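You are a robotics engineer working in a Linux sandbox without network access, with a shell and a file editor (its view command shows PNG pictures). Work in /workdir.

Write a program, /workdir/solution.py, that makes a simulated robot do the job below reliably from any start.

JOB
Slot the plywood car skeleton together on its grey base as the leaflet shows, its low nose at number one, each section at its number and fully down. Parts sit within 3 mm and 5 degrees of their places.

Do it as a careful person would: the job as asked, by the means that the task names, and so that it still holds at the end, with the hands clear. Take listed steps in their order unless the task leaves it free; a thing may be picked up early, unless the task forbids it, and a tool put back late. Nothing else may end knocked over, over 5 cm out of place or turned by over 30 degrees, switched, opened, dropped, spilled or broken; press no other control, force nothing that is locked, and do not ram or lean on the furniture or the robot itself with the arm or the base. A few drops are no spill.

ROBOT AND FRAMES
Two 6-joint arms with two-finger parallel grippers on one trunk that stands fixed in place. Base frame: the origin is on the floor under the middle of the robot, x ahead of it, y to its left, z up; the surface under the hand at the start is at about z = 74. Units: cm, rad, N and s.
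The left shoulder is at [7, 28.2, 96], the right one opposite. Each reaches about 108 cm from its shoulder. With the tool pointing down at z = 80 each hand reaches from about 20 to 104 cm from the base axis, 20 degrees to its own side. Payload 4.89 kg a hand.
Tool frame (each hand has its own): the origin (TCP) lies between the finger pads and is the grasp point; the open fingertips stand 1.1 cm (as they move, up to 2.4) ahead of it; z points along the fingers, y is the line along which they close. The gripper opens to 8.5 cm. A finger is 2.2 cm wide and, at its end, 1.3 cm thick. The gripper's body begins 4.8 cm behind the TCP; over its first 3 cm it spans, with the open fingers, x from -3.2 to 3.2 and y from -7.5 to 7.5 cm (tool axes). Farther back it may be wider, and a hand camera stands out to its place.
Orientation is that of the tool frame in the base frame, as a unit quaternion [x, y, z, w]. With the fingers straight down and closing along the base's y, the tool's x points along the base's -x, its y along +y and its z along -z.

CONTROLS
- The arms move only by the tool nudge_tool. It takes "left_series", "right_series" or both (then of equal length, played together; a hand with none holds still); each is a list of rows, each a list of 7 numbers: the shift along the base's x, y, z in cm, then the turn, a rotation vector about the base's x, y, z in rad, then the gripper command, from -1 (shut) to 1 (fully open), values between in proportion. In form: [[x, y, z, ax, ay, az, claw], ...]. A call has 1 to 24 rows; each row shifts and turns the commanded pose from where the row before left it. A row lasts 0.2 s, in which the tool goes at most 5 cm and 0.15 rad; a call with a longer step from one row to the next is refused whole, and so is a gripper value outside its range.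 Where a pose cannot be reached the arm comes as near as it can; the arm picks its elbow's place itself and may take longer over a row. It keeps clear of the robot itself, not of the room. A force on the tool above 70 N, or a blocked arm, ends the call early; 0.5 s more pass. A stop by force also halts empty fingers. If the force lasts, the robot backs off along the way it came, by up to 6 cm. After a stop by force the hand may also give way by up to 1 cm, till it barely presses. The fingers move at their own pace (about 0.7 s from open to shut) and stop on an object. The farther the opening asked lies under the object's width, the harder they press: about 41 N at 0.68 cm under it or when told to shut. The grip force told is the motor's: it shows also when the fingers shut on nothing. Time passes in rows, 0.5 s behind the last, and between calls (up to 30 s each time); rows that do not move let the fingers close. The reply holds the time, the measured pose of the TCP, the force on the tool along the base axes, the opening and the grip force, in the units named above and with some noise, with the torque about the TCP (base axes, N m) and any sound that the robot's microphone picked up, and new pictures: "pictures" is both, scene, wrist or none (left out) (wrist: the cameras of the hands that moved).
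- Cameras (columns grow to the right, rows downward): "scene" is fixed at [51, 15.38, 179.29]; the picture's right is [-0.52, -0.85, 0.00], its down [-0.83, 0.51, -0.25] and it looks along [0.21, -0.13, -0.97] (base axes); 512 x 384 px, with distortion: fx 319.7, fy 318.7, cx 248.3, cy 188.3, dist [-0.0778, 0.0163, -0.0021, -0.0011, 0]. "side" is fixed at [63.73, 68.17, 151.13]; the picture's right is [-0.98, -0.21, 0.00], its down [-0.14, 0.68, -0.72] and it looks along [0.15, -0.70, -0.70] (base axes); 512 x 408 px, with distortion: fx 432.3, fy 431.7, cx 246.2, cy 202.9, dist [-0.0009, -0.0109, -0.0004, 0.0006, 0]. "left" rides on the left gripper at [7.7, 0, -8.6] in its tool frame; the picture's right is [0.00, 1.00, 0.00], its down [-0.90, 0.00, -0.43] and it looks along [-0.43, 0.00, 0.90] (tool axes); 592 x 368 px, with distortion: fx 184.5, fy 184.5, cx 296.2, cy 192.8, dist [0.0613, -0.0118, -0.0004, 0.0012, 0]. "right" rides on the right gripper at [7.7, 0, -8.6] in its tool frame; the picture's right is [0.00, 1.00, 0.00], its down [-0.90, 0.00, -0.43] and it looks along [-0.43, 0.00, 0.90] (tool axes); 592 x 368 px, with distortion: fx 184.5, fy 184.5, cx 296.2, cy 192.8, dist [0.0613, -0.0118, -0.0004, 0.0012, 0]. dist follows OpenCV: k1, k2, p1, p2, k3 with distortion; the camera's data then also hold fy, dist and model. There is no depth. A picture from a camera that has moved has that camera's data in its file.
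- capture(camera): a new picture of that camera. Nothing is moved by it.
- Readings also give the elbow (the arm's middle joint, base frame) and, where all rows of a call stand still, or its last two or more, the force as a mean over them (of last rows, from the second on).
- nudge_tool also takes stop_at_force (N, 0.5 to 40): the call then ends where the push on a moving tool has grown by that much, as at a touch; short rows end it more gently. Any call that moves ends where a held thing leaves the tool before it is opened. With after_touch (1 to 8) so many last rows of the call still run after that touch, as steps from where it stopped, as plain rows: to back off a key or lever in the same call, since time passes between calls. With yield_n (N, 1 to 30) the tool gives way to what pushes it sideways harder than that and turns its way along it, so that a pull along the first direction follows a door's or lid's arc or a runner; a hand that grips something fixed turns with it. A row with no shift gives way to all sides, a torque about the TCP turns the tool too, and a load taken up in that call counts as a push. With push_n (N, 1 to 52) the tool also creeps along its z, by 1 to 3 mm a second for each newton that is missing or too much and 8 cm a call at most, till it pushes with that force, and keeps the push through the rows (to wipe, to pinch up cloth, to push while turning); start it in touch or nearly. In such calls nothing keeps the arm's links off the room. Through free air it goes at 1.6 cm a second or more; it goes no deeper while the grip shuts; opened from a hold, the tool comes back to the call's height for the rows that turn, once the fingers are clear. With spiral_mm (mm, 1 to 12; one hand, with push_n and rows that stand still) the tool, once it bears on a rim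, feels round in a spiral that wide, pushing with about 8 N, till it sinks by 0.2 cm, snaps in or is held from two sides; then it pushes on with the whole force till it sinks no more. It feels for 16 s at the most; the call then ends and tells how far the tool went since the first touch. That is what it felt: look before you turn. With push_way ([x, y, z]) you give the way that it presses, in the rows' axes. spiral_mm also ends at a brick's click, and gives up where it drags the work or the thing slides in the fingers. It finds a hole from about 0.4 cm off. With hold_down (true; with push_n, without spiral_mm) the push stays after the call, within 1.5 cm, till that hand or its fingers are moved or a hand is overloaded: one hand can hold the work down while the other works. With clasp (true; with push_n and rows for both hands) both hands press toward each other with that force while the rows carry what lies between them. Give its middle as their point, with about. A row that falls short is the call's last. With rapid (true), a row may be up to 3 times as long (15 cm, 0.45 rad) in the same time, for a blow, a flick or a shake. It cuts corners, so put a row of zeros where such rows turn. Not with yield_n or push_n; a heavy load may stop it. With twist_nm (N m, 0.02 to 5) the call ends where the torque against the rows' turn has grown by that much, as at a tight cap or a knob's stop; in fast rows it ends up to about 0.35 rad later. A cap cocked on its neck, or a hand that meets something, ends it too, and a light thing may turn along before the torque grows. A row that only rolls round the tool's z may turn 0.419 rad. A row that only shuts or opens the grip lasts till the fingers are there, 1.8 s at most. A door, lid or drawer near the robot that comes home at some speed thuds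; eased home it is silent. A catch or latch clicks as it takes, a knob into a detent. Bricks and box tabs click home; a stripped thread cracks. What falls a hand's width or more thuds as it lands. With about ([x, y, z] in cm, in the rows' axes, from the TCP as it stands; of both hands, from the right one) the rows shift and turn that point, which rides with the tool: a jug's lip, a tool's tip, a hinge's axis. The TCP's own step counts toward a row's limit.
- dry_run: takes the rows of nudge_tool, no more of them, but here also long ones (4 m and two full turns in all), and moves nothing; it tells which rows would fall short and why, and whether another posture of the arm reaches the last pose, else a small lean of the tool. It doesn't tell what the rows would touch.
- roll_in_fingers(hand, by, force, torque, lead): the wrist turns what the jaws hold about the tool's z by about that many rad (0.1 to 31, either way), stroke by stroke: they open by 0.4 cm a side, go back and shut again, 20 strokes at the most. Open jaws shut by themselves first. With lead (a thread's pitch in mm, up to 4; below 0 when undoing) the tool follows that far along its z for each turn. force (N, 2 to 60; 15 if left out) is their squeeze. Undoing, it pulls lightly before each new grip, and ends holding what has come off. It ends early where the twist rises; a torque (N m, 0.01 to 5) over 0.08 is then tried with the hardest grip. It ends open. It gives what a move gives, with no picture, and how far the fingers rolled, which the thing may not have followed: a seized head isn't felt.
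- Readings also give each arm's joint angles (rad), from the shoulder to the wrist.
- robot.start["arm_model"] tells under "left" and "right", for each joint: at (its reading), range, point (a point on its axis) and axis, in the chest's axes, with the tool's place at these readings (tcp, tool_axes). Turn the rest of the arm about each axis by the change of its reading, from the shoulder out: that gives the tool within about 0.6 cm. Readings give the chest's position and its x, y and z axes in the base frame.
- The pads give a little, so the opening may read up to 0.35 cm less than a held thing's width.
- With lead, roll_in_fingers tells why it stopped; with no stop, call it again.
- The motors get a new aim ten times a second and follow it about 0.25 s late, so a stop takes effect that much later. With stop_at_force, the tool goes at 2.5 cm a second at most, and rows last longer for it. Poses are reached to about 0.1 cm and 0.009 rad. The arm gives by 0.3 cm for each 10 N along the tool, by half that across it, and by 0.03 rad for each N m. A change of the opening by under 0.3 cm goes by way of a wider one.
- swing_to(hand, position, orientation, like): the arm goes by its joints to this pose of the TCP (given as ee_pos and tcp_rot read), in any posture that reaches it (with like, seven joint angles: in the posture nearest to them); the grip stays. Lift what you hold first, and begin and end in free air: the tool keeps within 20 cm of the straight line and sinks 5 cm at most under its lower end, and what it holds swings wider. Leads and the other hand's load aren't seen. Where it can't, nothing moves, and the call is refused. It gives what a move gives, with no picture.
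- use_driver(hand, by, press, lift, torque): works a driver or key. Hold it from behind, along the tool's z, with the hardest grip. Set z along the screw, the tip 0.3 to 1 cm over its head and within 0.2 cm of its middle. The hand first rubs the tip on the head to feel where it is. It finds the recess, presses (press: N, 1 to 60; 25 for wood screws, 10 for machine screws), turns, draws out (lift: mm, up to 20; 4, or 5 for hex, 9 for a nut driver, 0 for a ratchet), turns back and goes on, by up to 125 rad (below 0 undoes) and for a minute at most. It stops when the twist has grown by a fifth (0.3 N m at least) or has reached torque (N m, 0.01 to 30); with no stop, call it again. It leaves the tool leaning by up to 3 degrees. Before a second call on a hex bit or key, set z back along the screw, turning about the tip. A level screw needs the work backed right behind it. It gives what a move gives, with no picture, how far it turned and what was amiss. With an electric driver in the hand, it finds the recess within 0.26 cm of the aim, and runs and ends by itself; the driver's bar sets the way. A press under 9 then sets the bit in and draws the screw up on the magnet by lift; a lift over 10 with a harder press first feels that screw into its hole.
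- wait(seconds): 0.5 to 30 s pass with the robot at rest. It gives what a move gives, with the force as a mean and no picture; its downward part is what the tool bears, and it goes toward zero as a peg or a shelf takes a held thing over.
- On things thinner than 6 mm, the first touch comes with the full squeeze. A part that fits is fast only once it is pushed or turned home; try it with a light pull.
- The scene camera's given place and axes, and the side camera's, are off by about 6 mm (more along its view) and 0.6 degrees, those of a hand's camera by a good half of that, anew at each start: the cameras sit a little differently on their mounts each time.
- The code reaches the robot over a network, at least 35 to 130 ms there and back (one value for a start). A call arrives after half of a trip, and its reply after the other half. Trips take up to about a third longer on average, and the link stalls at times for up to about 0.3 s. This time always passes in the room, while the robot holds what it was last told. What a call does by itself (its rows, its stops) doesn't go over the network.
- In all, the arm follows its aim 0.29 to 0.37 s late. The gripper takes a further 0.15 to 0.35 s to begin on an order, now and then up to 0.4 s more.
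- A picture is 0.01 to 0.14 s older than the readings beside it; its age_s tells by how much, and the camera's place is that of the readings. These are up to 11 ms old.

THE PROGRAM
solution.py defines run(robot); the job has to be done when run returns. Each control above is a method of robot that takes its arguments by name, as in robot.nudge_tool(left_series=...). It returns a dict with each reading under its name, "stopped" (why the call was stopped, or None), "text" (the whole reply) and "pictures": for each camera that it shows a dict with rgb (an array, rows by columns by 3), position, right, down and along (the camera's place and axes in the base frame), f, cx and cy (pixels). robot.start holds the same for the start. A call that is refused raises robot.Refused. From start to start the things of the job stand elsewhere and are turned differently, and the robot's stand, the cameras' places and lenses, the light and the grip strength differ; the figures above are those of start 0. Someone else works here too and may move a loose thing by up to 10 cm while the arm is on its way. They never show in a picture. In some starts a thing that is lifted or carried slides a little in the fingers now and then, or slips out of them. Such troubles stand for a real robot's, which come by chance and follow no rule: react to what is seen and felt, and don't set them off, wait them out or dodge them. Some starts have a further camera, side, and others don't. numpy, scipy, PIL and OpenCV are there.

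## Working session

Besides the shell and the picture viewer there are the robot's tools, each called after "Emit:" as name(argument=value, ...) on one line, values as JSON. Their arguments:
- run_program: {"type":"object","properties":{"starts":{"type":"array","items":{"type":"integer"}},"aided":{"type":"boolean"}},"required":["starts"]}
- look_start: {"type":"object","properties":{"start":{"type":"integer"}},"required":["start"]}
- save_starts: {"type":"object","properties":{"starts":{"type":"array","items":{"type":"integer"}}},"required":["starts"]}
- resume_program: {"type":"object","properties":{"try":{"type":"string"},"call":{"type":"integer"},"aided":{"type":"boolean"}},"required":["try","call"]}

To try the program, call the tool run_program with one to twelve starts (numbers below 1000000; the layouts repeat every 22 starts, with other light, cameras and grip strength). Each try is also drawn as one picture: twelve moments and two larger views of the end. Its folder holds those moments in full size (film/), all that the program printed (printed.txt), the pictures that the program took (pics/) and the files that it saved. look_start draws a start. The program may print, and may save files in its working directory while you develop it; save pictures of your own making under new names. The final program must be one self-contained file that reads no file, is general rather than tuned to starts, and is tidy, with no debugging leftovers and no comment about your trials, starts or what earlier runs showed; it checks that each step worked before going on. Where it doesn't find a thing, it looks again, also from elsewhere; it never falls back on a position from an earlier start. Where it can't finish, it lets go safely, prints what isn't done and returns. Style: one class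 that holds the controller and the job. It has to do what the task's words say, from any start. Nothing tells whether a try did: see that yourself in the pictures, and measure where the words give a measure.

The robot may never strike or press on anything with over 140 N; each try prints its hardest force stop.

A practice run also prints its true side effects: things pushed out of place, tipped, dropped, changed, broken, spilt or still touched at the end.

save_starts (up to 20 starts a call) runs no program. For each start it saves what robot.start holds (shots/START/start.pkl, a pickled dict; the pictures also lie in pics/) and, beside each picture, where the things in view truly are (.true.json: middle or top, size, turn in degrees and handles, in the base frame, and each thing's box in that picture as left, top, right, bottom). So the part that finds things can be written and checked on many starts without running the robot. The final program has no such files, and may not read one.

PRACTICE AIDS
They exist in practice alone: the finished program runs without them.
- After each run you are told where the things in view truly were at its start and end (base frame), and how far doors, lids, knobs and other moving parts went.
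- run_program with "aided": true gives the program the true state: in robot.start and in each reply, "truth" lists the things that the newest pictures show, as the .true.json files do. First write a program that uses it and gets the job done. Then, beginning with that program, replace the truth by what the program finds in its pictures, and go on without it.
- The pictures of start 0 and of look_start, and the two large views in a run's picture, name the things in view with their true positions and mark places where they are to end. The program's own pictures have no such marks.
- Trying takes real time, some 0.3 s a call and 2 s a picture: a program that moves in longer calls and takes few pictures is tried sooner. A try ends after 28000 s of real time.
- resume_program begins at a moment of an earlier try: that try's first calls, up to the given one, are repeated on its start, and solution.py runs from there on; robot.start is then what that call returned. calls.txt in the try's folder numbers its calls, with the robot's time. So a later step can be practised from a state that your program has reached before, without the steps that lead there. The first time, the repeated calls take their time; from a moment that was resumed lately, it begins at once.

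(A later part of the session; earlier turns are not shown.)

```bash
cd /workdir; cat src/c_kit.py src/d_wheel.py src/e_plate.py
```

```text
# ------------------------------------------------------------------- the kit

TOLERANCE = 0.28
BASE_TOP = 76.0
TABLE, BOARD = -2.0, -1.2
BASE_HALF = (9.08, 18.18)
BOARD_CORNERS = np.array([(-10.15, -31.0), (24.35, 38.0)])
STATIONS = 12.6 - 4.2 * np.arange(7)
NUMBER_X, NUMBER_RADIUS = -7.89, 0.96
NUMBER_COLOURS = np.array([(235, 80, 75), (245, 160, 95), (245, 235, 100), (105, 190, 100),
                           (80, 120, 215), (160, 90, 180), (70, 70, 70)], float)
CAR_X, FORK_HEIGHT = 1.0, 2.6
POCKETS = [(CAR_X + x, y) for x in (6.4, -6.4) for y in (10.5, -10.5)]
WHEEL_HOLDERS = [(x, -26.0) for x in (-5.0, 3.0, 11.0, 19.0)]
PROFILE_HOLDERS = (15.1, 20.6)
SECTION_HOLDERS = [(-7.0 + 4.7 * k, 29.0) for k in range(7)]
LENGTHWISE = turn("z", 90)
GREY, WOOD = np.array([128.0, 128.0, 130.0]), np.array([215.0, 182.0, 135.0])


def base_outline(eye):
    """The rims of the coloured numbers, and the sides of the plate that stand out against the board."""
    rim = circle(16)
    edges = [edge_points((NUMBER_X, y, 0.03) + NUMBER_RADIUS * rim, np.cross(UP, rim), rim, chroma(GREY - colour))
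             for y, colour in zip(STATIONS, NUMBER_COLOURS[:6])]
    for axis, sign in product((0, 1), (1, -1)):
        if sign * eye[axis] < BASE_HALF[axis]:
            out, along = sign * np.eye(3)[axis], np.eye(3)[1 - axis]
            steps = np.arange(-15.0, 15.1) if axis == 0 else np.r_[-6:-3.4:0.5, 0:2.1:0.5, 5.5:6.6:0.5]
            points = BASE_HALF[axis] * out + steps[:, None] * along - 0.06 * UP
            edges.append(edge_points(points, along, out, chroma(WOOD - GREY)))
    return np.concatenate(edges)


def match_base(view, around, radius, yaws, grain):
    """The best match of the plate's drawing in a view seen from above: its score and frame."""
    def tints(colours):
        logs = np.log(colours + 20)
        return (chroma(logs) + 0.08 * logs).astype(np.float32)

    xs, ys = np.arange(-10, 11.5, grain), np.arange(-20.5, 20.6, grain)
    x, y, _ = lattice(xs, ys).transpose(2, 0, 1)
    drawing = np.where(((np.abs(x) < BASE_HALF[0]) & (np.abs(y) < BASE_HALF[1]))[..., None], GREY, WOOD)
    for station, colour in zip(STATIONS, NUMBER_COLOURS):
        drawing[np.hypot(x - NUMBER_X, y - station) < NUMBER_RADIUS] = colour
    area = lattice(np.arange(xs[0] - radius, xs[-1] + radius, grain), np.arange(ys[0] - radius, ys[-1] + radius, grain))
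    matches = []
    for yaw in yaws:
        frame = around @ turn("z", yaw)
        colours, shown = look_up(view, carry(frame, area))
        picture = tints(np.where(shown[..., None], colours, (WOOD + GREY) / 2))
        scores = cv2.matchTemplate(picture, tints(drawing), cv2.TM_CCOEFF_NORMED)
        i, j = np.unravel_index(scores.argmax(), scores.shape)
        matches.append((scores[i, j], frame @ shift(i * grain - radius, j * grain - radius)))
    return max(matches, key=first)


def calibrate(views, kit):
    """The base's frame and each camera's true seat on its mount, from views of the base."""
    cameras = sorted({view.camera for view in views})

    def frame(params):
        return kit @ shift(*params[:3]) @ twist(params[3] * UP)

    def mount(params, camera):
        return nudged(params[4 + 6 * cameras.index(camera):])

    spread = [2.0, 2.0, 1.0, 0.1]
    for camera in cameras:
        spread += [0.4, 0.4, 0.7] + [0.007] * 3 if camera in HANDS else [0.8, 0.8, 1.5] + [0.015] * 3
    params, shares = fit_edges(
        views, base_outline, lambda params, view: inv(view.pose @ mount(params, view.camera)) @ frame(params),
        spread, (2.5, 1.8, 1.2, 0.8, 0.5, 0.3, 0.2, 0.2))
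    return frame(params), {camera: mount(params, camera) for camera in cameras}, shares


def fit_base(views, guess):
    """The base's frame after it has slid a little, and whether the views bear that out."""
    kit, shares = fit_pose(views, base_outline, guess, (1.0, 1.0, 0, 0, 0, 0.03), (1.2, 0.8, 0.5, 0.3, 0.2, 0.2))
    return kit, mean_of_best(shares, 2) > 0.62


# -------------------------------------------------------------------- wheels

RADIUS, HALF_TREAD, FILLET, HUB, HUB_FACE = 2.7, 0.7, 0.25, 1.81, 0.7
AXLE = np.array([0.0, 1.0, 0.0])


def support(place):
    """The height of what lies under places of the kit frame."""
    flat = np.asarray(place)[..., :2]
    on_board = ((flat > BOARD_CORNERS[0]) & (flat < BOARD_CORNERS[1])).all(-1)
    return np.where((np.abs(flat) < BASE_HALF).all(-1), 0.0, np.where(on_board, BOARD, TABLE))


def wheel_rims(eye, count):
    """Spokes' directions, and for each eye the face (1 or -1) whose rim is the outline there."""
    spokes = circle(count)[:, [0, 2, 1]]
    near = np.where(eye[..., 1:2] > 0, 1.0, -1.0)
    return spokes, near, np.where(eye @ spokes.T > RADIUS, -near, near)


def wheel_outline(eye):
    """The dark tyre with its rounded rims against the surroundings, and the light hub inside it."""
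    spokes, near, face = wheel_rims(eye, 48)
    hub = edge_points(HUB * spokes + HUB_FACE * near * AXLE, np.cross(spokes, AXLE), spokes, -WOOD)
    if abs(eye[1]) < HALF_TREAD:
        facing = spokes @ eye > RADIUS
        spokes, face = np.concatenate([spokes, spokes[facing]]), np.concatenate([face, -face[facing]])
    along, sides = np.cross(spokes, AXLE), face[:, None] * AXLE
    core = (RADIUS - FILLET) * spokes + (HALF_TREAD - FILLET) * sides
    outward = unit(np.cross(along, core - eye))
    outward *= np.sign(np.sum(outward * (spokes + sides), 1, keepdims=True))
    tyre = edge_points(core + FILLET * outward, along, outward, (1, 1, 1))
    return np.concatenate([tyre, hub]) if abs(eye[1]) - HALF_TREAD > 0.12 * norm(eye) else tyre


def wheel_scores(views, poses):
    """How much the views show a wheel at each pose, from about -1 to 1."""
    axes, centres = poses[:, :3, :3], poses[:, :3, 3]
    total, weights = np.zeros(len(poses)), np.full(len(poses), 0.3)
    for view in views:
        eye = view.pose[:3, 3]
        used = look_up(view, centres)[1]
        if not used.any():
            continue
        local = np.einsum("nji,nj->ni", axes[used], eye - centres[used])
        spokes, near, face = wheel_rims(local, 10)
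        sides = face[..., None] * AXLE
        rings = np.array([(RADIUS - 0.45) * spokes + 0.3 * sides, (RADIUS + 0.5) * spokes + 1.2 * sides,
                          1.0 * spokes + HALF_TREAD * near[..., None] * AXLE])
        (tyre, around, hub), shown = look_up(view, rings @ axes[used].transpose(0, 2, 1) + centres[used, None])
        dark = np.log(tyre[..., 0] + 10)
        outline = np.clip((np.log(around[..., 0] + 10) - dark) / 0.5, -1, 1).mean(1)
        middle = np.clip((hub[..., 0] - hub[..., 2] - tyre[..., 0] + tyre[..., 2]) / 30, -1, 1).mean(1)
        facing = np.clip(2 * np.abs(unit(local)[:, 1]) - 0.4, 0, 1)
        brown = np.clip((tyre[..., 0] - tyre[..., 2]) / (tyre[..., 0] + 10) / 0.4, 0, 1).mean(1)
        weight = shown.all((0, 2)) * np.clip(view.focal[0] / norm(local, axis=1) / 4, 0, 1.5)
        total[used] += weight * ((outline + facing * middle) / (1 + facing) - 0.5 * brown)
        weights[used] += weight
    return total / weights


def spot_wheels(views, kit):
    """Poses of what may be standing or lying wheels on the table."""
    grid = lattice(np.arange(-12.5, 40.5, 0.5), np.arange(-39.0, 53.0, 0.5))
    grid[..., 2] = support(grid)
    standing = [shift(z=RADIUS) @ turn("z", yaw) for yaw in range(0, 180, 15)]
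    wheels = []
    for stances, tyre in ((standing, [(0, 0, 2 * RADIUS - 0.5)]),
                          ([shift(z=HALF_TREAD) @ turn("x", 90)], 2.25 * circle(6) + 1.2 * UP)):
        points, total, weights = carry(kit, grid[:, :, None] + tyre), 0.0, 0.3
        for view in views:
            colours, shown = look_up(view, points)
            darkness = np.clip(np.log(np.percentile(view.image[::4, ::4, 0], 80) / (colours[..., 0] + 1)), 0, 1.5)
            total, weights = total + np.sum(darkness * shown, -1), weights + shown.sum(-1)
        darkness = total / weights
        dark = (darkness > 0.4) & (darkness > cv2.dilate(darkness, np.ones((7, 7))) - 0.15)
        places = grid[dark][np.argsort(-darkness[dark])[:2500]]
        poses = (kit @ np.reshape([shift(*place) for place in places], (-1, 1, 4, 4)) @ stances).reshape(-1, 4, 4)
        scores = wheel_scores(views, poses)
        for _ in range(8):
            if scores.max(initial=0) > 0.25:
                wheels.append(poses[scores.argmax()])
                scores[norm(poses[:, :2, 3] - wheels[-1][:2, 3], axis=1) < 2.6] = 0
    return wheels


def fit_wheel(views, guess, slack, rise, tilt):
    """A wheel's pose fitted to the views, and the share of its outline that fits in the best of them.

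    slack, rise and tilt are how far the guess may be off on the level, in height and in slope.
    """
    def pose(params):
        return shift(*params[:3]) @ spun(guess, params[3:] - (params[3:] @ guess[:3, 1]) * guess[:3, 1])

    params, shares = fit_edges(views, wheel_outline, lambda params, view: inv(view.pose) @ pose(params),
                               (slack, slack, rise, tilt, tilt, 0.3), (slack, 0.6, 0.4, 0.3, 0.2))
    return pose(params), mean_of_best(shares, 2)


def is_lying(wheel):
    return abs(wheel[2, 1]) > 0.7


def is_seated(wheel, seat):
    return norm((wheel - seat)[:3, 3]) < TOLERANCE and norm(np.cross(wheel[:3, 1], seat[:3, 1])) < np.radians(5)


# -------------------------------------------------------------------- plates

HALF_PLY, HALF_BAND = 0.2, 2.2
CUT_EDGE, FACE = np.array([245.0, 215.0, 150.0]), np.array([170.0, 135.0, 85.0])
ROOF = np.array([(17, 4.6), (15.9, 5.8), (13.15, 6.75), (12.05, 7.0), (8.95, 7.75), (7.85, 8.2), (4.75, 10.2),
                 (3.65, 10.65), (0.55, 11.6), (-0.55, 11.75), (-3.65, 11.55), (-4.75, 11.4), (-7.85, 10.8),
                 (-8.95, 10.45), (-12.05, 9.2), (-13.15, 8.8), (-16.1, 7.6), (-16.99, 5.0)])
SLOT_FLOOR, SLOT_DEPTH, GAUGE = 4.0, 2.8, 3.0
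# For each section: half its width, its height, its belt line, half its roof, and whether it has wheel arches.
SECTIONS = [(6.7, 5.6, 4.0, 5.4, True), (7.1, 6.6, 5.0, 5.7, True), (7.2, 9.3, 5.4, 4.8, False),
            (7.3, 10.6, 5.4, 4.8, False), (7.2, 10.3, 5.4, 4.8, False), (7.1, 9.5, 5.4, 4.8, True),
            (6.8, 7.8, 5.4, 4.8, True)]


def make_plate(name, corners, top, seats, colour=None):
    """A plate from its corners (counter-clockwise), its top line (by falling x) and its poses in the car.

    pose is where it was last known to be, resting whether it is taken to be there now,
    home is where it was first found, and held is its pose in the tool frame of a hand.
    """
    points, along = [], []
    for start, end in zip(np.array(corners), np.roll(corners, -1, 0)):
        count = int(norm(end - start) / 0.4)
        points += [start + (end - start) * (k + 1) / (count + 1) for k in range(count)]
        along += [unit(end - start)] * count
    points, along = (np.insert(values, 1, 0.0, axis=1) for values in (points, along))
    outward = np.cross(along, -AXLE)
    xs, tops = np.array(top)[::-1].T
    crest = (outward[:, 2] > 0.6) & (points[:, 2] > np.interp(points[:, 0], xs, tops) - 0.1)
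    face = lattice(np.arange(xs[0], xs[-1], 0.15), np.arange(0, tops.max(), 0.15))[..., [0, 2, 1]]
    return SimpleNamespace(name=name, colour=colour, seats=seats, xs=xs, tops=tops, feet=0 * xs, half=HALF_PLY,
                           points=points, along=along, outward=outward, crest=crest,
                           face=face[face[..., 2] < np.interp(face[..., 0], xs, tops)],
                           pose=None, home=None, held=None, resting=False, placed=False, setbacks=[])


def make_profile(name, side):
    corners = [(-17, 0), (17, 0)]
    for x, height in ROOF:
        slots = STATIONS[np.abs(STATIONS - x) < 0.6]
        cut = [(s + 0.23 * np.sign(x - s), z) for s in slots for z in (height - 0.8, SLOT_FLOOR)]
        corners += [(x, height)] + cut if np.all(x > slots) else cut[::-1] + [(x, height)]
    return make_plate(name, corners, ROOF, [shift(CAR_X + side * GAUGE) @ LENGTHWISE])


def make_section(number):
    width, height, belt, roof, arched = SECTIONS[number - 1]
    notch = [(GAUGE + side * half, z) for side in (-1, 1)
             for half, z in [(0.5, 0), (0.23, 0.7), (0.23, SLOT_DEPTH)][::-side]]
    sill = [(5.3, 0), (5.3, 3.8), (width, 3.8)] if arched else [(width - 0.5, 0), (width, 1.2)]
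    top = [(width, belt), (width - 0.3, belt + 0.6), (roof, height - 0.45), (0.7 * roof, height)]

    def mirrored(half):
        return half + [(-x, z) for x, z in half[::-1]]

    seats = [shift(CAR_X, STATIONS[number - 1], SLOT_FLOOR - SLOT_DEPTH) @ turn("z", yaw) for yaw in (0, 180)]
    return make_plate(f"section {number}", mirrored(notch + sill + top), mirrored(top), seats, NUMBER_COLOURS[number - 1])


def plate_outline(plate, eye):
    """The outline of a plate against whatever lies behind it."""
    facing = np.sum((eye - plate.points) * plate.outward, 1) > 0
    face = np.where(facing, -HALF_PLY, HALF_PLY) * np.sign(eye[1])
    return edge_points(plate.points + face[:, None] * AXLE, plate.along, plate.outward)


def crest_colours(plate):
    colours = np.tile(CUT_EDGE, (plate.crest.sum(), 1))
    if plate.colour is not None:
        colours[np.abs(plate.points[plate.crest, 0]) < HALF_BAND] = plate.colour
    return colours


def crest_outline(plate, eye):
    """The rims of a standing plate's light top edge, and the ends of its band or of its teeth."""
    points, along = plate.points[plate.crest], plate.along[plate.crest]
    seen = np.sum(unit(eye - points) * plate.outward[plate.crest], 1) > 0.3
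    edges = [edge_points(points + HALF_PLY * side, along, side, FACE - crest_colours(plate))[seen]
             for side in (AXLE, -AXLE)]
    for side in (1, -1):
        ends = np.full(3, side * HALF_BAND) if plate.colour is not None else STATIONS - side * 0.55
        step = CUT_EDGE - plate.colour if plate.colour is not None else FACE - CUT_EDGE
        across = np.c_[ends, np.linspace(-0.08, 0.08, len(ends)), np.interp(ends, plate.xs, plate.tops)]
        edges.append(edge_points(across, AXLE, (side, 0, 0), step))
    return np.concatenate(edges)


def crest_scores(views, plate, poses):
    """How much the views show the plate's top edge, and its colour, at each pose: about 0 to 1."""
    points, expected = plate.points[plate.crest], crest_colours(plate)
    band = (expected != CUT_EDGE).any(1)
    lines = np.array([points, points + 0.5 * AXLE, points - 0.5 * AXLE])
    total, weight = 0.0, 0.5
    for view in views:
        colours, shown = look_up(view, np.einsum("nij,lkj->lnki", poses[:, :3, :3], lines) + poses[:, None, :3, 3])
        ridge = np.clip(np.sum((colours[0] - colours[1:]) * unit(expected - FACE), -1) / 50, -1, 1).mean((0, 2))
        if band.any():
            change = colours[0][:, band].mean(1) - colours[0][:, ~band].mean(1)
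            ridge = 0.5 * ridge + 0.5 * np.clip(1 - norm(change - (plate.colour - CUT_EDGE), axis=1)
                                                / norm(plate.colour - CUT_EDGE), -0.5, 1)
        share = shown.all(0).mean(1) > 0.8
        total, weight = total + share * ridge, weight + share
    return total / weight


def match_crest(views, plate, holders):
    """How well the views show a plate's top edge in one of the holders at best, and its pose there."""
    poses = np.array([holder @ shift(along, across) for holder in holders
                      for along in np.arange(-4, 4.1, 0.5) for across in (-0.2, 0, 0.2)])
    scores = crest_scores(views, plate, poses)
    return scores.max(), fit_standing(views, plate, poses[scores.argmax()])[0]


def fit_standing(views, plate, guess):
    """A standing plate's pose fitted to its top edge, and the share of that which fits in each view."""
    return fit_pose(views, lambda eye: crest_outline(plate, eye), guess, (0.7, 0.3, 0, 0, 0, 0.03), (0.4, 0.3, 0.2, 0.15))


def fit_plate(views, plate, guess, slack=0.6, outlines=(plate_outline, crest_outline)):
    """A plate's pose fitted in all respects, and the share of its edges that fits in each view."""
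    return fit_pose(views, lambda eye: np.concatenate([outline(plate, eye) for outline in outlines]), guess,
                    slack * np.array([1, 1, 1, 0.15, 0.1, 0.1]), (slack, 0.6 * slack, 0.3, 0.2, 0.2), plate.tops.max() / 2)


def fit_facing(view, plate, guess, search):
    """A plate's pose within its own plane, searched for in a view of its face, and the share of its outline that fits."""
    grain, top = 0.15, shift(z=plate.tops.max())
    sheet = lattice(np.arange(-search - 18, search + 18, grain), np.arange(-search - 1, search + 13, grain))[..., [0, 2, 1]]
    cells = np.round((plate.points[:, ::2] + (18, 1)) / grain).astype(int)
    kernels = np.zeros((2, int(36 / grain), int(14 / grain)), np.float32)
    kernels[:, cells[:, 0], cells[:, 1]] = np.abs(plate.outward[:, ::2].T)
    matches = []
    for angle in np.linspace(-8, 8, 17 if search <= 2 else 33) * search:
        frame = guess @ top @ turn("y", angle) @ inv(top)
        colours, shown = look_up(view, carry(frame, sheet))
        colours, shown = cv2.GaussianBlur(colours, None, 1), cv2.erode(shown.astype(np.uint8), np.ones((7, 7)))
        rises = [np.minimum(norm(rise, axis=2), 12) * shown for rise in np.gradient(colours, axis=(0, 1))]
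        scores = sum(cv2.matchTemplate(rise.astype(np.float32), kernel, cv2.TM_CCORR) for rise, kernel in zip(rises, kernels))
        i, j = np.unravel_index(scores.argmax(), scores.shape)
        matches.append((scores[i, j], frame @ shift(i * grain - search, 0, j * grain - search)))
    return fit_pose([view], lambda eye: plate_outline(plate, eye), max(matches, key=first)[1],
                    (0.5, 0, 0.5, 0, 0.1, 0), (0.4, 0.3, 0.2, 0.2))


def misfit(plate, pose, other):
    """How far apart a plate's outlines are at two poses, on average; a section may face either way."""
    return min(norm(carry(pose, plate.points) - carry(other @ turn("z", flip), plate.points), axis=1).mean()
               for flip in ((0,) if plate.colour is None else (0, 180)))


def sits_at(views, plate, goal):
    """Whether the views show a plate at its goal, rather than somewhere above it."""
    fits = [fit_plate(views, plate, shift(z=rise) @ goal, 0.6 + rise / 3) for rise in (0.0, 0.9, 1.8)]
    share, pose = max([(mean_of_best(shares, 2), pose) for pose, shares in fits], key=first)
    return share > 0.55 and misfit(plate, pose, goal) < TOLERANCE


# -------------------------------------------------------------------- solids

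def block(pose, half_length, half, height):
    return SimpleNamespace(pose=pose, xs=np.array([-half_length, half_length]), tops=np.full(2, height),
                           feet=np.full(2, -FAR), half=half)


def fixtures(kit):
    """The leaflet, the table, the board and the base, with their forks, stops, pockets and holders."""
    leaflet = block(kit @ shift(51, 11, TABLE), 20, 27, (0.0, 40.0))
    (x, y), (width, length) = BOARD_CORNERS.mean(0), np.ptp(BOARD_CORNERS, axis=0) / 2
    places = [(0, 0, FAR, FAR, TABLE - 0.3), (x, y, length, width, BOARD - 0.3),
              (0, 0, BASE_HALF[1] + 0.7, BASE_HALF[0] + 0.7, -0.3)]
    places += [(CAR_X + side * GAUGE, y, length, 0.8, FORK_HEIGHT) for side in (1, -1)
               for y, length in ((16.0, 2.3), (-2.2, 1.0), (-16.0, 2.3))]
    places += [(x, y, 2.1, 1.15, 0.8) for x, y in POCKETS]
    places += [(x, y, 2.1, 1.15, BOARD + 0.8) for x, y in WHEEL_HOLDERS]
    places += [(x, y, 1.8, 0.8, BOARD + 2.6) for x in PROFILE_HOLDERS for y in (11, -11)]
    places += [(x, y, 2.3, 0.8, BOARD + 1.6) for x, y in SECTION_HOLDERS]
    return [leaflet] + [block(kit @ shift(x, y) @ LENGTHWISE, *size) for x, y, *size in places]


def wheel_solid(pose):
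    xs = RADIUS * np.sin(np.linspace(-np.pi / 2, np.pi / 2, 13))
    tops = np.sqrt(np.abs(RADIUS ** 2 - xs ** 2))
    return SimpleNamespace(pose=pose, xs=xs, tops=tops, feet=-tops, half=HALF_TREAD)


def gaps(solid, cloud):
    """About how far each ball of a cloud is from a solid: a slab with a top line and a foot line along its x."""
    (x, y, z), radius = carry(inv(solid.pose), cloud[:, :3]).T, cloud[:, 3]
    over = np.min([z - radius * np.cos(angle) - np.interp(x + radius * np.sin(angle), solid.xs, solid.tops)
                   for angle in (-1.0, -0.5, 0.0, 0.5, 1.0)], axis=0)
    upright = np.maximum(over, np.interp(x, solid.xs, solid.feet) - z - radius)
    return np.maximum(np.maximum(np.abs(x) - solid.xs[-1], np.abs(y) - solid.half) - radius, 0.85 * upright)
```

```bash
cd /workdir; cat src/f_lost.py src/g_plan.py
```

```text
# ------------------------------------------------- finding a plate in any pose

GRAIN = 0.35
DISC_DROP, DISC_RADIUS = 1.3, 0.9


def edge_tensors(view):
    """For each pixel a tensor T, such that t T t is high where an edge along the direction t shows there."""
    logs = cv2.GaussianBlur(np.log(view.image + 20), None, 0.7)
    rises = np.gradient(logs, axis=1) + 1j * np.gradient(logs, axis=0)
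    doubled = np.sum(rises ** 2, 2)
    strength, angle = np.sqrt(np.abs(doubled)).astype(np.float32), np.angle(doubled) / 2
    weight = np.clip(strength / 0.05 - 0.3, 0, 1) * (strength / (cv2.dilate(strength, np.ones((3, 3))) + 1e-6)) ** 4
    rows, columns = np.indices(angle.shape)
    rays = unit(np.dstack([(np.dstack([columns, rows]) - view.centre) / view.focal, np.ones_like(angle)]))
    across = unit(np.cross(rays, np.dstack([-np.sin(angle), np.cos(angle), 0 * angle])))
    along, across = np.cross(across, rays) @ view.pose[:3, :3].T, across @ view.pose[:3, :3].T
    tensors = (weight * view.free)[..., None] * (pair_products(along) - pair_products(across))
    return cv2.GaussianBlur(tensors.astype(np.float32), None, 1.0)


def pair_products(vectors):
    """The products of the parts of vectors, scaled so that two such rows multiply to the squared dot product."""
    return np.concatenate([vectors ** 2, 2 ** 0.5 * vectors * np.roll(vectors, 1, -1)], -1)


def disc_likeness(view, colour):
    """For each pixel, how much it looks like a small patch of a colour on plywood."""
    logs = np.log(view.image + 20)
    wanted = np.log(colour + 20) - np.log(CUT_EDGE + 20)
    change = cv2.GaussianBlur(logs, None, 1.5) - np.log(cv2.medianBlur(view.image.astype(np.uint8), 25) + 20.0)
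    miss = change - 0.8 * wanted
    scale = np.hypot(norm(chroma(wanted)), 0.3 * wanted.mean())
    return np.clip(1 - np.hypot(norm(chroma(miss), axis=2), 0.3 * miss.mean(2)) / scale / 0.8, 0, 1).astype(np.float32)


def evidence(views, plates, colour, cells):
    """What the views show in each cell that the known plates do not explain: edge tensors, and the colour."""
    rims = np.concatenate([carry(plate.pose, plate.points) for plate in plates] + [np.zeros((0, 3))])
    total, count = np.zeros(cells.shape[:-1] + (7,), np.float32), np.full(cells.shape[:-1], 2.0, np.float32)
    for view in views:
        fresh = altered(view, free=view.free * (depth_map(view, rims, 5) == FAR))
        patches = 0 * view.free if colour is None else disc_likeness(view, colour)
        local = carry(inv(view.pose), cells).astype(np.float32)
        places = pixels(view, local)
        shown = in_sight(fresh, places, norm(local, axis=-1))
        total[shown] += sample(np.dstack([edge_tensors(fresh), patches]), places[shown])
        count += shown
    return total / count[..., None]


def search_plate(views, kit, plate, others):
    """Likely poses of a plate that is somewhere on the table, the best first.

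    Poses are drawn at random around its last known one, and then climb up the evidence.
    """
    random = np.random.default_rng(int(views[-1].image.sum()))
    ranges = (np.arange(low, high, GRAIN) for low, high in carry(kit, [(-14, -28, -2.8), (34, 42, 17)]).T)
    cells = np.stack(np.meshgrid(*ranges, indexing="ij"), -1)
    local = carry(inv(kit), cells)
    buried = local[..., 2] < support(local) - 0.3
    field = evidence(views, others, plate.colour, cells)
    anchor = (plate.tops.max() / 2 if plate.colour is None else plate.tops.max() - DISC_DROP) * UP
    every = len(plate.points) // 70
    points, along = plate.points[::every] - anchor, plate.along[::every]

    def scores(table, axes, places):
        def at(spots):
            index = np.round((spots - cells[0, 0, 0]) / GRAIN).astype(np.int32)
            return table[np.ravel_multi_index(np.moveaxis(index, -1, 0), buried.shape, mode="clip")]

        frames = axes.transpose(0, 2, 1)
        tensors = at(points @ frames + places[:, None])[..., :6]
        return np.einsum("nkc,nkc->n", tensors, pair_products(along @ frames)) / len(points) + 0.3 * at(places)[:, 6]

    shifts, turns = ((14, 2.5, 5), (1.5, 0.06, 0.12)) if plate.colour is None else ((18, 18, 8), (9, 9, 9))
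    middle = (*carry(plate.pose, anchor)[:2], kit[2, 3] + 4)
    chance = np.exp(-0.5 * np.sum(((cells - middle) / shifts) ** 2, -1)) * ~buried
    chance = (chance * (1.0 if plate.colour is None else field[..., 6] ** 4 + 1e-12)).ravel()
    places = cells.reshape(-1, 3)[random.choice(len(chance), 60000, p=chance / chance.sum())]
    axes = plate.pose[:3, :3] @ Rotation.from_euler("xyz", random.normal(0, turns, (len(places), 3))).as_matrix()
    sway = 1.3 / np.array([plate.tops.max() / 2, plate.xs[-1], plate.xs[-1]])
    for blur, count, rounds in ((0.8, 2000, 40), (0.45, 500, 50), (0.2, 150, 60)):
        table = gaussian_filter(field, (blur / GRAIN,) * 3 + (0,)) * (1 + 3 * blur)
        table[buried, :3] = -0.5
        table = table.reshape(-1, 7)
        best = np.concatenate([scores(table, axes[k:k + 5000], places[k:k + 5000]) for k in range(0, len(axes), 5000)])
        kept = np.argsort(-best)[:count]
        axes, places, best = axes[kept], places[kept], best[kept]
        for _ in range(rounds):
            steps = random.normal(0, blur, (count, 6)) * (random.random((count, 6)) < 0.5)
            tried = axes @ Rotation.from_rotvec(sway * steps[:, 3:]).as_matrix(), places + steps[:, :3]
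            gains = scores(table, *tried)
            better = gains > best
            axes[better], places[better], best[better] = tried[0][better], tried[1][better], gains[better]
    poses = np.tile(np.eye(4), (count, 1, 1))
    poses[:, :3, :3], poses[:, :3, 3] = axes, places - axes @ anchor
    distinct = []
    for pose in poses[np.argsort(-best)]:
        if all(misfit(plate, pose, other) > 0.7 for other in distinct):
            distinct.append(pose)
    return distinct


def locate_plate(views, kit, plate, others):
    """How well the views show a plate at best, and where. Its last pose, its home and its place are tried first."""
    def best_fit(guesses):
        fits = [fit_plate(views, plate, guess, 0.6, [plate_outline]) for guess in guesses]
        return max([(mean_of_best(shares, 4) * all(norm((pose - other.pose)[:3, 3]) > 0.35 for other in others), pose)
                    for pose, shares in fits], key=first)

    fit = best_fit([plate.pose] + [match_crest(views, plate, [holder])[1] for holder in kit @ [plate.home, plate.seats[0]]])
    return fit if fit[0] > 0.72 else max(fit, best_fit(search_plate(views, kit, plate, others)[:8]), key=first)


# ------------------------------------------------------------ choosing grips

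PLY_GAPE, PASSING_GAPE, WHEEL_GAPE, WHEEL_RELEASE = 1.1, 2.6, 7.2, 6.3
STANDOFF, PASSING_STANDOFF, LETTING_GO = 2.8, 9.0, 1.2
HANDOVER_COST = 14.0
MEETING_PLACE = (62.0, 0.0, 110.0)


def parked(hand):
    return shift(52, 46 * SIDE[hand], 102) @ DOWN


def way_out(pose):
    """The steepest way up within the plane between the pads."""
    return unit(UP - pose[2, 1] * pose[:3, 1])


def cheapest(options, further_cost):
    """The least cost and its option among (cost, option) pairs, when a further cost is added to each."""
    best = np.inf, None
    for cost, option in sorted(options, key=first):
        if cost >= best[0]:
            break
        best = min(best, (cost + further_cost(option), option), key=first)
    return best


def reach_cost(arm, pose):
    spare = min(posture(arm, pose)[0], posture(arm, shift(z=2) @ pose)[0])
    return np.inf if spare < 0.1 else 1.5 * max(0.0, 3.0 - spare)


def gap_cost(gap, wanted):
    return np.inf if gap < 0.08 else 6 * max(0.0, 1 - gap / wanted) ** 2


def room_cost(clouds, solids, wanted):
    """The cost of the least gap between the clouds and the solids, given the gap that is wanted."""
    cloud = np.concatenate(clouds)
    cloud, least = cloud[cloud[:, 2] - cloud[:, 3] < BASE_TOP + 16], wanted
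    for solid in solids:
        if least > 0:
            least = gaps(solid, cloud).min(initial=least)
    return gap_cost(least, wanted)


def meeting_cost(cloud, other, wanted):
    """The cost of the least gap between two clouds, given the gap that is wanted."""
    return gap_cost(np.min(cdist(cloud[:, :3], other[:, :3]) - cloud[:, 3:] - other[:, 3]) - 0.4, wanted)


def repeat_cost(failures, pose):
    """The cost of trying a pose like one at which the fingers have failed."""
    return sum(4.0 for other in failures if norm((pose - other) * (4, 4, 4, 1)) < 2.5)


def pinches(plate, skews):
    """Ways to pinch a plate at its rim; skews are angles between it and the pads before they shut.

    pick is the tool's pose in the plate's frame before the pads shut, grip is the one after.
    """
    places = np.arange(-14.7, 14.8, 4.2) if plate.colour is None else (0, -1.5, 1.5, -4.5, 4.5)
    rims = [shift(x, 0, np.interp(x, plate.xs, plate.tops)) for x in places] + [shift(x) @ DOWN for x in places]
    rims += [shift(side * plate.xs[-1], 0, 4.0) @ turn("y", 90 * side) for side in (1, -1)]
    for lean, flip, depth in product(range(-60, 61, 10), (0, 180), (2.2, 1.6, 1.0)):
        tool = shift(z=-depth / 2) @ turn("y", lean) @ turn("z", flip) @ DOWN @ shift(z=-fingertips(2 * HALF_PLY))
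        for skew in skews:
            pick, grip = (shift(z=-depth / 2) @ turn("x", angle) @ tool for angle in (skew, 0))
            cost = abs(lean) / 25 + (2.2 - depth) ** 2 + 3 * min(abs(skew), 3) + abs(skew) / 8
            for rim in rims:
                yield SimpleNamespace(cost=cost + 0.25 * abs(rim[0, 3]), pick=rim @ pick, grip=rim @ grip,
                                      width=2 * HALF_PLY, gape=PLY_GAPE + round(abs(skew) / 20))


def spans(plate):
    """Ways to take a lying plate between its foot and its top edge, where it is narrow enough."""
    places = (14.7, 10.5) if plate.colour is None else (0,)
    for x, side, flip, depth in product(places, (90, -90), (0, 180), (0.0, 0.8)):
        width = np.interp(x - 1.1, plate.xs, plate.tops)
        grip = (shift(x, 0, width / 2) @ turn("x", side) @ turn("z", flip) @ DOWN
                @ shift(z=HALF_PLY + depth - fingertips(width)))
        if width < FULL_OPENING - 0.6:
            yield SimpleNamespace(cost=1 - depth, pick=grip, grip=grip, width=width, gape=min(width + 1.4, FULL_OPENING))


def plan_insertion(solids, plate, goals, arm, grip):
    """The cost of the best of the goals for a plate that is held with a grip, and that goal."""
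    def crowding(goal):
        return room_cost([arm_cloud(arm, goal @ grip, PLY_GAPE)], [altered(plate, pose=goal)] + solids, 0.35)

    return cheapest([(reach_cost(arm, goal @ grip), goal) for goal in goals], crowding)


def plan_plate(arms, solids, plate, goals, failures):
    """The best hand, hold and goal for a plate at rest, or None. With no goal it is to change hands first."""
    options = []
    for hold in [*pinches(plate, (0, 1.5, -1.5, 3, -3, 20, -20, 40, -40)), *spans(plate)]:
        pick = plate.pose @ hold.pick
        for hand in HANDS if pick[2, 2] < -0.4 else ():
            arm = arms[hand]
            cost = hold.cost + reach_cost(arm, pick) + repeat_cost(failures, pick)
            if cost < np.inf:
                options.append((cost + HANDOVER_COST, altered(hold, hand=hand, goal=None)))
                options += [(cost + reach_cost(arm, goal @ hold.grip), altered(hold, hand=hand, goal=goal))
                            for goal in goals if hold.grip[2, 2] < -0.4]

    def crowding(plan):
        arm, pick = arms[plan.hand], plate.pose @ plan.pick
        above = shift(*STANDOFF * way_out(pick)) @ pick
        cost = room_cost([arm_cloud(arm, pick, plan.gape)], [plate] + solids, 0.35)
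        if cost < np.inf:
            others = [hand_cloud(pick, plan.width)] + [hand_cloud(shift(z=z) @ above, plan.gape) for z in (0, 3)]
            cost = max(cost, room_cost(others, solids, 0.35))
        if cost < np.inf and plan.goal is not None:
            end = plan.goal @ plan.grip
            cost += room_cost([arm_cloud(arm, end, PLY_GAPE)], [altered(plate, pose=plan.goal)] + solids, 0.35)
            cost += 0.1 * abs(posture(arm, pick)[1] - posture(arm, end)[1])
        return cost

    return cheapest(options, crowding)[1]


def plate_passes(plate):
    """Ways for a hand to take a plate from the other one."""
    return [altered(hold, gape=PASSING_GAPE) for hold in pinches(plate, (0,)) if hold.grip[2, 2] < -0.4]


def wheel_holds(lying):
    """Ways to take a wheel across its tread; grip is the tool's pose in its frame."""
    def hold(cost, grip):
        return SimpleNamespace(cost=cost, grip=grip, width=2 * RADIUS, gape=WHEEL_GAPE)

    for flip in (90, -90):
        straight = turn("z", flip) @ DOWN
        if lying:
            for pitch, side in product(range(40, 91, 10), (1, -1)):
                leaning = turn("x", side * pitch) @ straight
                corners = carry(leaning, [(x, 0, fingertips(2 * RADIUS)) for x in (1.1, -1.1)])
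                lowest = corners[np.argmax(side * corners[:, 1])]
                yield hold(1 + min(pitch - 35, 90 - pitch) / 20,
                           shift(*(0.5 * side * AXLE - lowest * (0, 1, pitch < 65))) @ leaning)
        else:
            for pitch, back in product(range(-40, 41, 10), (0.4, 1.1)):
                yield hold(abs(pitch) / 25 + back, turn("x", pitch) @ straight @ shift(z=-back))


def wheel_passes():
    """Ways for a hand to take a wheel from the other one."""
    return [altered(hold, grip=turn("y", roll) @ hold.grip) for hold in wheel_holds(False) for roll in range(0, 360, 45)]


def wheel_approach(arm, solids, wheel, grip, gape, failures=()):
    """The cost of the best way to bring a grip onto a wheel at rest, and the wheel's frame for it."""
    def crowding(frame):
        pose = frame @ grip
        cost = room_cost([arm_cloud(arm, pose, gape), hand_cloud(pose, 2 * RADIUS)], solids, 0.7)
        sight = np.linspace((*carry(pose, CAMERA_PLACE) + 6 * UP, 0), (*wheel[:3, 3] + UP, 0), 60)
        return cost + any(gaps(solid, sight).min() < 0 for solid in solids) if cost < np.inf else cost

    rolls = [(0, roll) for roll in range(0, 360, 20)] if is_lying(wheel) else [(abs(r) / 12, r) for r in (0, -10, 10, -20, 20)]
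    frames = [(cost, wheel @ turn("y", roll)) for cost, roll in rolls]
    return cheapest([(cost + reach_cost(arm, frame @ grip) + repeat_cost(failures, frame @ grip), frame)
                     for cost, frame in frames], crowding)


def plan_seating(solids, seat, arm, grip):
    """The cost of the best way to seat a wheel that is held with a grip, and the wheel's frame for it."""
    upright = turn("y", np.degrees(np.arctan2(grip[0, 2], -grip[2, 2])))
    return min((wheel_approach(arm, solids, seat @ turn("z", flip) @ upright, grip, WHEEL_RELEASE) for flip in (0, 180)),
               key=first)


def plan_wheel(arms, solids, wheels, seat, failures):
    """The best wheel, hand and hold for filling a seat, or None. A wheel close to the seat goes first."""
    holds = {lying: list(wheel_holds(lying)) for lying in (False, True)}

    @lru_cache
    def seating(hand, lying, index):
        return plan_seating(solids, seat, arms[hand], holds[lying][index].grip)[0]

    @lru_cache
    def passing(hand):
        options = [(hold.cost, index) for index, hold in enumerate(holds[False])]
        return HANDOVER_COST + cheapest(options, lambda index: seating(OTHER[hand], False, index))[0]

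    def complete(plan):
        cost = min(seating(plan.hand, is_lying(plan.wheel), plan.index), passing(plan.hand))
        if cost == np.inf:
            return cost
        others = [wheel_solid(wheel) for wheel in wheels if wheel is not plan.wheel]
        picking, plan.frame = wheel_approach(arms[plan.hand], solids + others, plan.wheel, plan.grip, plan.gape, failures)
        return picking + cost

    options = []
    for wheel, hand in product(wheels, HANDS):
        distance = norm(wheel[:2, 3] - seat[:2, 3])
        far = np.interp(distance, (0, 8, 16, 100), (0, 1, 8, 9)) + max(0.0, -SIDE[hand] * wheel[1, 3]) / 50
        options += [(hold.cost + far, altered(hold, wheel=wheel, hand=hand, index=index))
                    for index, hold in enumerate(holds[is_lying(wheel)])]
    return cheapest(options, complete)[1]


def plan_handover(arms, giver, opening, thing, holds, placing):
    """The other hand's hold on a held thing, with the thing's pose in the air for it and its goal; or None.

    placing(arm, grip) gives the cost of putting the thing in its place with a grip, and the goal for that.
    """
    taker, giving = OTHER[giver], inv(thing.held)
    holding = hand_cloud(giving, opening + LETTING_GO)

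    def suitability(hold):
        cost = meeting_cost(holding, hand_cloud(hold.grip, hold.gape), 2.0)
        if cost == np.inf:
            return cost
        setting, hold.goal = placing(arms[taker], hold.grip)
        return cost + setting

    plan = cheapest([(hold.cost + 6 * (hold.grip[:3, 2] @ giving[:3, 2]) ** 2, hold) for hold in holds], suitability)[1]
    if plan is None:
        return None
    grips, openings = {giver: giving, taker: plan.grip}, {giver: FULL_OPENING, taker: plan.gape}

    def crowding(pose):
        cost, outline = 0.0, np.c_[carry(pose, thing.points), np.zeros(len(thing.points))]
        for hand, still in OTHER.items():
            obstacles = np.r_[arm_cloud(arms[still], pose @ grips[still], openings[still])[::-3], outline]
            way = between(arms[hand], parked(hand), pose @ grips[hand] @ shift(z=-PASSING_STANDOFF), 8.0, 0.4)
            cost += max(meeting_cost(arm_cloud(arms[hand], step, openings[hand])[::-3], obstacles, 5.0)
                        + reach_cost(arms[hand], step) for step in way)
        links = [arm_cloud(arms[hand], pose @ grips[hand], openings[hand]) for hand in HANDS]
        return cost + meeting_cost(*(cloud[cloud[:, 3] == ARM_RADIUS] for cloud in links), 10.0)

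    middle = shift(*-(giving + plan.grip)[:3, 3] / 2)
    poses = [shift(*MEETING_PLACE) @ twist(vector) @ middle for vector in Rotation.random(3000, 0).as_rotvec()]
    plan.pose = cheapest([(sum(reach_cost(arms[hand], tool) + 4 * (1 + tool[2, 2]) ** 2 + 4 * SIDE[hand] * tool[1, 2] + 4
                               for hand in HANDS for tool in [pose @ grips[hand]]), pose)
                          for pose in poses if all((pose @ grip)[2, 2] < 0 for grip in grips.values())], crowding)[1]
    return None if plan.pose is None else plan
```

```bash
cd /workdir; cat src/z_dev.py src/zz_drops.txt; ls runs; cat w/sub.py w/rundata.py w/ov.py w/env.py
```

```text
# ---- dev logging
import time as _time, traceback as _tb, json as _json, pickle as _pk
np.set_printoptions(precision=2, suppress=True, linewidth=200)
_LOG = []; _B = [None]; _N = [0]; _VIEWS = []
def _log(*a):
    _LOG.append(' '.join(str(x) for x in a))
    with open('log.txt', 'a') as f: f.write(_LOG[-1] + '\n')
def _k(P):
    Q = inv(_B[0].kit) @ P
    return f'{Q[:3,3]} x{Q[:3,0].round(2).tolist()} y{Q[:3,1].round(2).tolist()} z{Q[:3,2].round(2).tolist()}'
class _Spy:
    def __init__(s, robot): s.r = robot; s.start = robot.start; s.Refused = robot.Refused
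    def __getattr__(s, name):
        f = getattr(s.r, name)
        def g(**k):
            _N[0] += 1
            r = f(**k)
            if name == 'capture':
                _log(f'#{_N[0]} capture {k["camera"]}')
                s.truth = r.get('truth')
                return r
            hs = [h for h in HANDS if h + '_series' in k] or [_B[0].holder() or 'left']
            h = hs[0]; rows = np.array(k.get(h + '_series', [[0] * 7]))
            ex = [l[:170] for l in r['text'].split('\n') if not l.startswith(('left_', 'right_', 'chest', 'time', 'truth')) and 'joints allow' not in l]
            o = {a: b for a, b in k.items() if 'series' not in a}
            _log(f'#{_N[0]} t{r["time"]:.0f} {h[0].upper()} n{len(rows)} d{rows[:,:3].sum(0)} r{norm(rows[:,3:6].sum(0)):.3f} g{(rows[-1,6]+1)*4.25:.1f} {o or ""} -> {carry(inv(_B[0].kit), r[h+"_ee_pos"])} F{r.get(h+"_mean force",r[h+"_wrist_force"])} T{r[h+"_ft_torque"]} o{r[h+"_opening"]} {r[h+"_grip_force"]}N', *ex)
            return r
        return g
_OV = [0]
def _overlay(views, outline, frames, tag):
    for v, fr in list(zip(views, frames))[:3]:
        e = outline(inv(fr)[:3, 3]); p = pixels(v, carry(fr, e[:, 0]))
        if not np.isfinite(p).all(): continue
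        H, W = v.image.shape[:2]
        lo = np.clip(p.min(0) - 25, 0, (W - 40, H - 40)).astype(int); hi = np.maximum(np.clip(p.max(0) + 25, 0, (W, H)).astype(int), lo + 40)
        z = max(1, min(5, int(900 / (hi - lo).max())))
        im = cv2.resize(v.image[lo[1]:hi[1], lo[0]:hi[0]].astype(np.uint8), None, fx=z, fy=z, interpolation=cv2.INTER_CUBIC)
        for q in (p - lo + 0.5) * z - 0.5: cv2.circle(im, tuple(int(round(c)) for c in q), 1, (255, 0, 255), -1)
        _OV[0] += 1
        cv2.imwrite(f'ov_{_N[0]:03d}_{_OV[0]}_{tag}.jpg', im[:, :, ::-1])
def _wrapfit(name, outl):
    f = globals()[name]
    def g(views, *a, **k):
        pose, share = f(views, *a, **k)
        vs = views if isinstance(views, list) else [views]
        guess = [x for x in a if isinstance(x, np.ndarray)][0]; d = inv(guess) @ pose
        nm = getattr(a[0], 'name', '')
        if name != 'fit_wheel' or len(vs) == 1 or share > 0.6:
            _log(f'   {name} {nm} share {np.round(1.0 * share, 2)} moved {d[:3,3]} {np.degrees(rotvec(d))}', f'misfit {misfit(a[0], pose, guess):.2f}' if nm else '', 'at', _k(pose) if name != 'fit_base' else '')
        if len(vs) <= 3 and outl: _overlay(vs, lambda eye: outl(a, eye), [inv(v.pose) @ pose for v in vs], name[4:])
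        if name == 'fit_facing':
            kit, sh = fit_pose(_B[0].screened(vs), base_outline, _B[0].kit, (1.0, 1.0, 0, 0, 0, 0.03), (0.8, 0.5, 0.3, 0.2, 0.2)); d = inv(_B[0].kit) @ kit
            _log(f'     base in that view {sh} {d[:2,3]} {np.degrees(rotvec(d))[2]:.2f}')
        return pose, share
    globals()[name] = g
_wrapfit('fit_facing', lambda a, eye: plate_outline(a[0], eye))
_wrapfit('fit_plate', lambda a, eye: plate_outline(a[0], eye))
_wrapfit('fit_standing', lambda a, eye: crest_outline(a[0], eye))
_wrapfit('fit_wheel', lambda a, eye: wheel_outline(eye))
_wrapfit('fit_base', None)
def _wrapplan(name):
    f = globals()[name]
    def g(*a, **k):
        t = _time.process_time(); p = f(*a, **k)
        if name == 'match_crest': _log(f'   match_crest {a[1].name} {p[0]:.2f}')
        elif name == 'locate_plate': _log(f'   {name} {p[0]:.2f} {_k(p[1])} ({_time.process_time()-t:.0f}s)')
        elif p is None: _log(f'   {name} None ({_time.process_time()-t:.0f}s)')
        else: _log(f'   {name} ({_time.process_time()-t:.0f}s)', *[f'{n}={np.round(v,1) if isinstance(v,float) else v}' for n, v in vars(p).items() if not isinstance(v, np.ndarray)], 'grip', p.grip[:3, 3], p.grip[:3, 2])
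        return p
    globals()[name] = g
for _n in ('plan_plate', 'plan_handover', 'plan_wheel', 'locate_plate', 'match_crest'): _wrapplan(_n)
def _wrapstep(name):
    f = getattr(SkeletonBuilder, name)
    def g(self, *a, **k):
        _log('==', name, *[getattr(x, 'name', x) for x in a if not isinstance(x, (list, np.ndarray))])
        try: return f(self, *a, **k)
        except Exception as e:
            _log('!!', name, repr(e)[:200]); raise
    setattr(SkeletonBuilder, name, g)
for _n in [n for n in vars(SkeletonBuilder) if n.startswith(('place_', 'find_', 'put_', 'hand_over', 'inspect', 'survey'))]: _wrapstep(_n)
_look = SkeletonBuilder.look
def _looked(self, camera):
    _VIEWS.append((_N[0] + 1, camera, self.opening(camera) if camera in HANDS else None)); return _look(self, camera)
SkeletonBuilder.look = _looked
def run(robot):
    _LOG.clear(); _N[0] = 0; _VIEWS.clear()
    b = _B[0] = SkeletonBuilder(_Spy(robot))
    try: b.build()
    except Exception:
        _log(_tb.format_exc()); print(_tb.format_exc()[-300:])
    finally:
        _log('kit', b.kit[:3, 3], rotvec(b.kit)[2])
        _pk.dump(dict(kit=b.kit, mounts=b.mounts, arms=b.arms, plates=b.profiles + b.sections, pockets=b.pockets, loose=b.loose_wheels, views=_VIEWS), open('state.pkl', 'wb'))
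        open('log.txt', 'w').write('\n'.join(_LOG) + '\n')
        print('calls', _N[0], 'time', b.readings['time'], *[l[3:100].replace('RuntimeError', '') for l in _LOG if l.startswith(('!! place', '!! insp', '!! put', '!! surv', 'DROP'))][:10], sep=' | ')

# ---- dev: practise recovery by opening the fingers on the way
_DROP = {}; _RNG = [None]
_travel = SkeletonBuilder.travel
def _travel_drop(b, hand, target, gape=None):
    load = b.loads[hand]; name = getattr(load, 'name', 'wheel')
    if not load or _DROP.get(name, 0) <= 0: return _travel(b, hand, target, gape)
    _DROP[name] -= 1
    arm, start = b.arms[hand], b.pose(hand)
    top = b.raised(hand, start)
    way = [within_reach(arm, p) for p in between(arm, start, top, 3.0)]
    n0 = len(way)
    way += [b.raised(hand, p) for p in between(arm, top, b.raised(hand, target), 3.0, 0.14)]
    poses = [start] + way + [way[-1]] * 2
    steps = [np.append(e[:3, 3] - s[:3, 3], rotvec(e @ inv(s))) for s, e in zip(poses, poses[1:])]
    steps = [st / c for st in steps for c in [int(max(norm(st[:3]) / 4.95, norm(st[3:]) / 0.148)) + 1] for _ in range(c)]
    k = _RNG[0].integers(max(n0 - 2, 0), len(steps) - 2)
    g = min((b.opening(hand) + 0.6) / 4.25 - 1, 1)
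    rows = [list(map(float, st)) + [-1.0 if i < k else float(g)] for i, st in enumerate(steps[:k + 5])]
    _log('   DROP', name, k, n0, len(steps))
    for f in range(0, len(rows), 24): b.readings = b.robot.nudge_tool(**{hand + '_series': rows[f:f + 24]})
    b.play(hand, [STILL] * 6)
SkeletonBuilder.travel = _travel_drop
_unf = SkeletonBuilder.unfinished; _bld = SkeletonBuilder.build
def _build(b):
    rng = _RNG[0] = np.random.default_rng(int(abs(b.readings['left_ee_pos'][0]) * 1000) + _SEED)
    _DROP.clear(); keep = 13
    if _MODE == 'A':
        keep = 2
        for p in b.profiles: _DROP[p.name] = 1
    elif _MODE == 'B':
        keep = 6; _DROP['wheel'] = 2
    elif _MODE == 'C':
        for i in rng.permutation(7)[:2]: _DROP[b.sections[i].name] = 1
    names = [p.name for p in (b.profiles + b.pockets + b.sections)[:keep]]
    SkeletonBuilder.unfinished = lambda s: [x for x in _unf(s) if x[1].name in names]
    _bld(b); b.look('scene')
SkeletonBuilder.build = _build
002_start1
003_start0
004_start0
005_start0
006_start0
007_start1
007_start12
007_start14
007_start16
007_start18
007_start2
007_start3
007_start4
007_start6
007_start8
008_start0
009_start0
009_start3
010_start0
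010_start3
011_start0
011_start2
011_start4
012_start0
012_start1
012_start3
013_start10
013_start11
013_start12
013_start13
013_start14
013_start2
013_start4
013_start5
013_start6
013_start7
013_start8
013_start9
014_start15
014_start16
014_start17
014_start18
014_start19
014_start22
014_start23
014_start24
014_start25
014_start26
014_start27
014_start28
015_start0
015_start11
015_start12
015_start7
016_start11
016_start12
016_start7
017_start11
018_start0
018_start1
018_start10
018_start11
018_start12
018_start14
018_start16
018_start18
018_start3
018_start6
018_start7
018_start8
def sub(path, old, new, count=1):
    path='/workdir/src/'+path; s=open(path).read(); assert old in s, (path, old[:70]); open(path,'w').write(s.replace(old,new,count))
from env import *
import pickle
def load_run(r):
    r='/workdir/runs/'+r; st=SimpleNamespace(**pickle.load(open(r+'/state.pkl','rb')))
    fs=[f for f in sorted(glob.glob(r+'/pics/*.png')) if '/000_' not in f]; V=[]
    for f,(n,c,o) in zip(fs,st.views):
        assert c in f
        v=make_view(c,pic(f),o); v.pose=v.pose@st.mounts[c]; v.n=n; v.file=f; V.append(v)
    st.views=V; return st
import sys,glob,cv2,numpy as np
# ov.py rundir ncols patterns...
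r=sys.argv[1]; n=int(sys.argv[2]); fs=[]
for p in sys.argv[3:]: fs+=sorted(glob.glob(f'/workdir/runs/{r}/{p}'))
W=1800//n; ims=[]
for f in fs:
    i=cv2.imread(f); z=min(W/i.shape[1],W*0.8/i.shape[0]); i=cv2.resize(i,None,fx=z,fy=z,interpolation=cv2.INTER_CUBIC)[:,:W]
    cv2.putText(i,f.split('/')[-1][:-4],(3,16),0,.55,(0,255,255),2); ims.append(i)
rows=[]
for k in range(0,len(ims),n):
    g=ims[k:k+n]; h=max(i.shape[0] for i in g)
    row=np.hstack([np.pad(i,((0,h-i.shape[0]),(0,W-i.shape[1]),(0,0))) for i in g]); rows.append(np.pad(row,((0,0),(0,W*n-row.shape[1]),(0,0))))
cv2.imwrite('/workdir/w/a.png',np.vstack(rows))
import sys,glob,time; sys.path.insert(0,'/workdir/w')
from data import *
for _f in sorted(glob.glob('/workdir/src/[a-y]_*.py')): exec(compile(open(_f).read(),_f,'exec'))
np.set_printoptions(precision=3,suppress=True,linewidth=170)
def mv(k):
    c=k['cam']; return make_view(c,k['pic'],k['hands'][c][1] if c in HANDS else None)
from data import run
```

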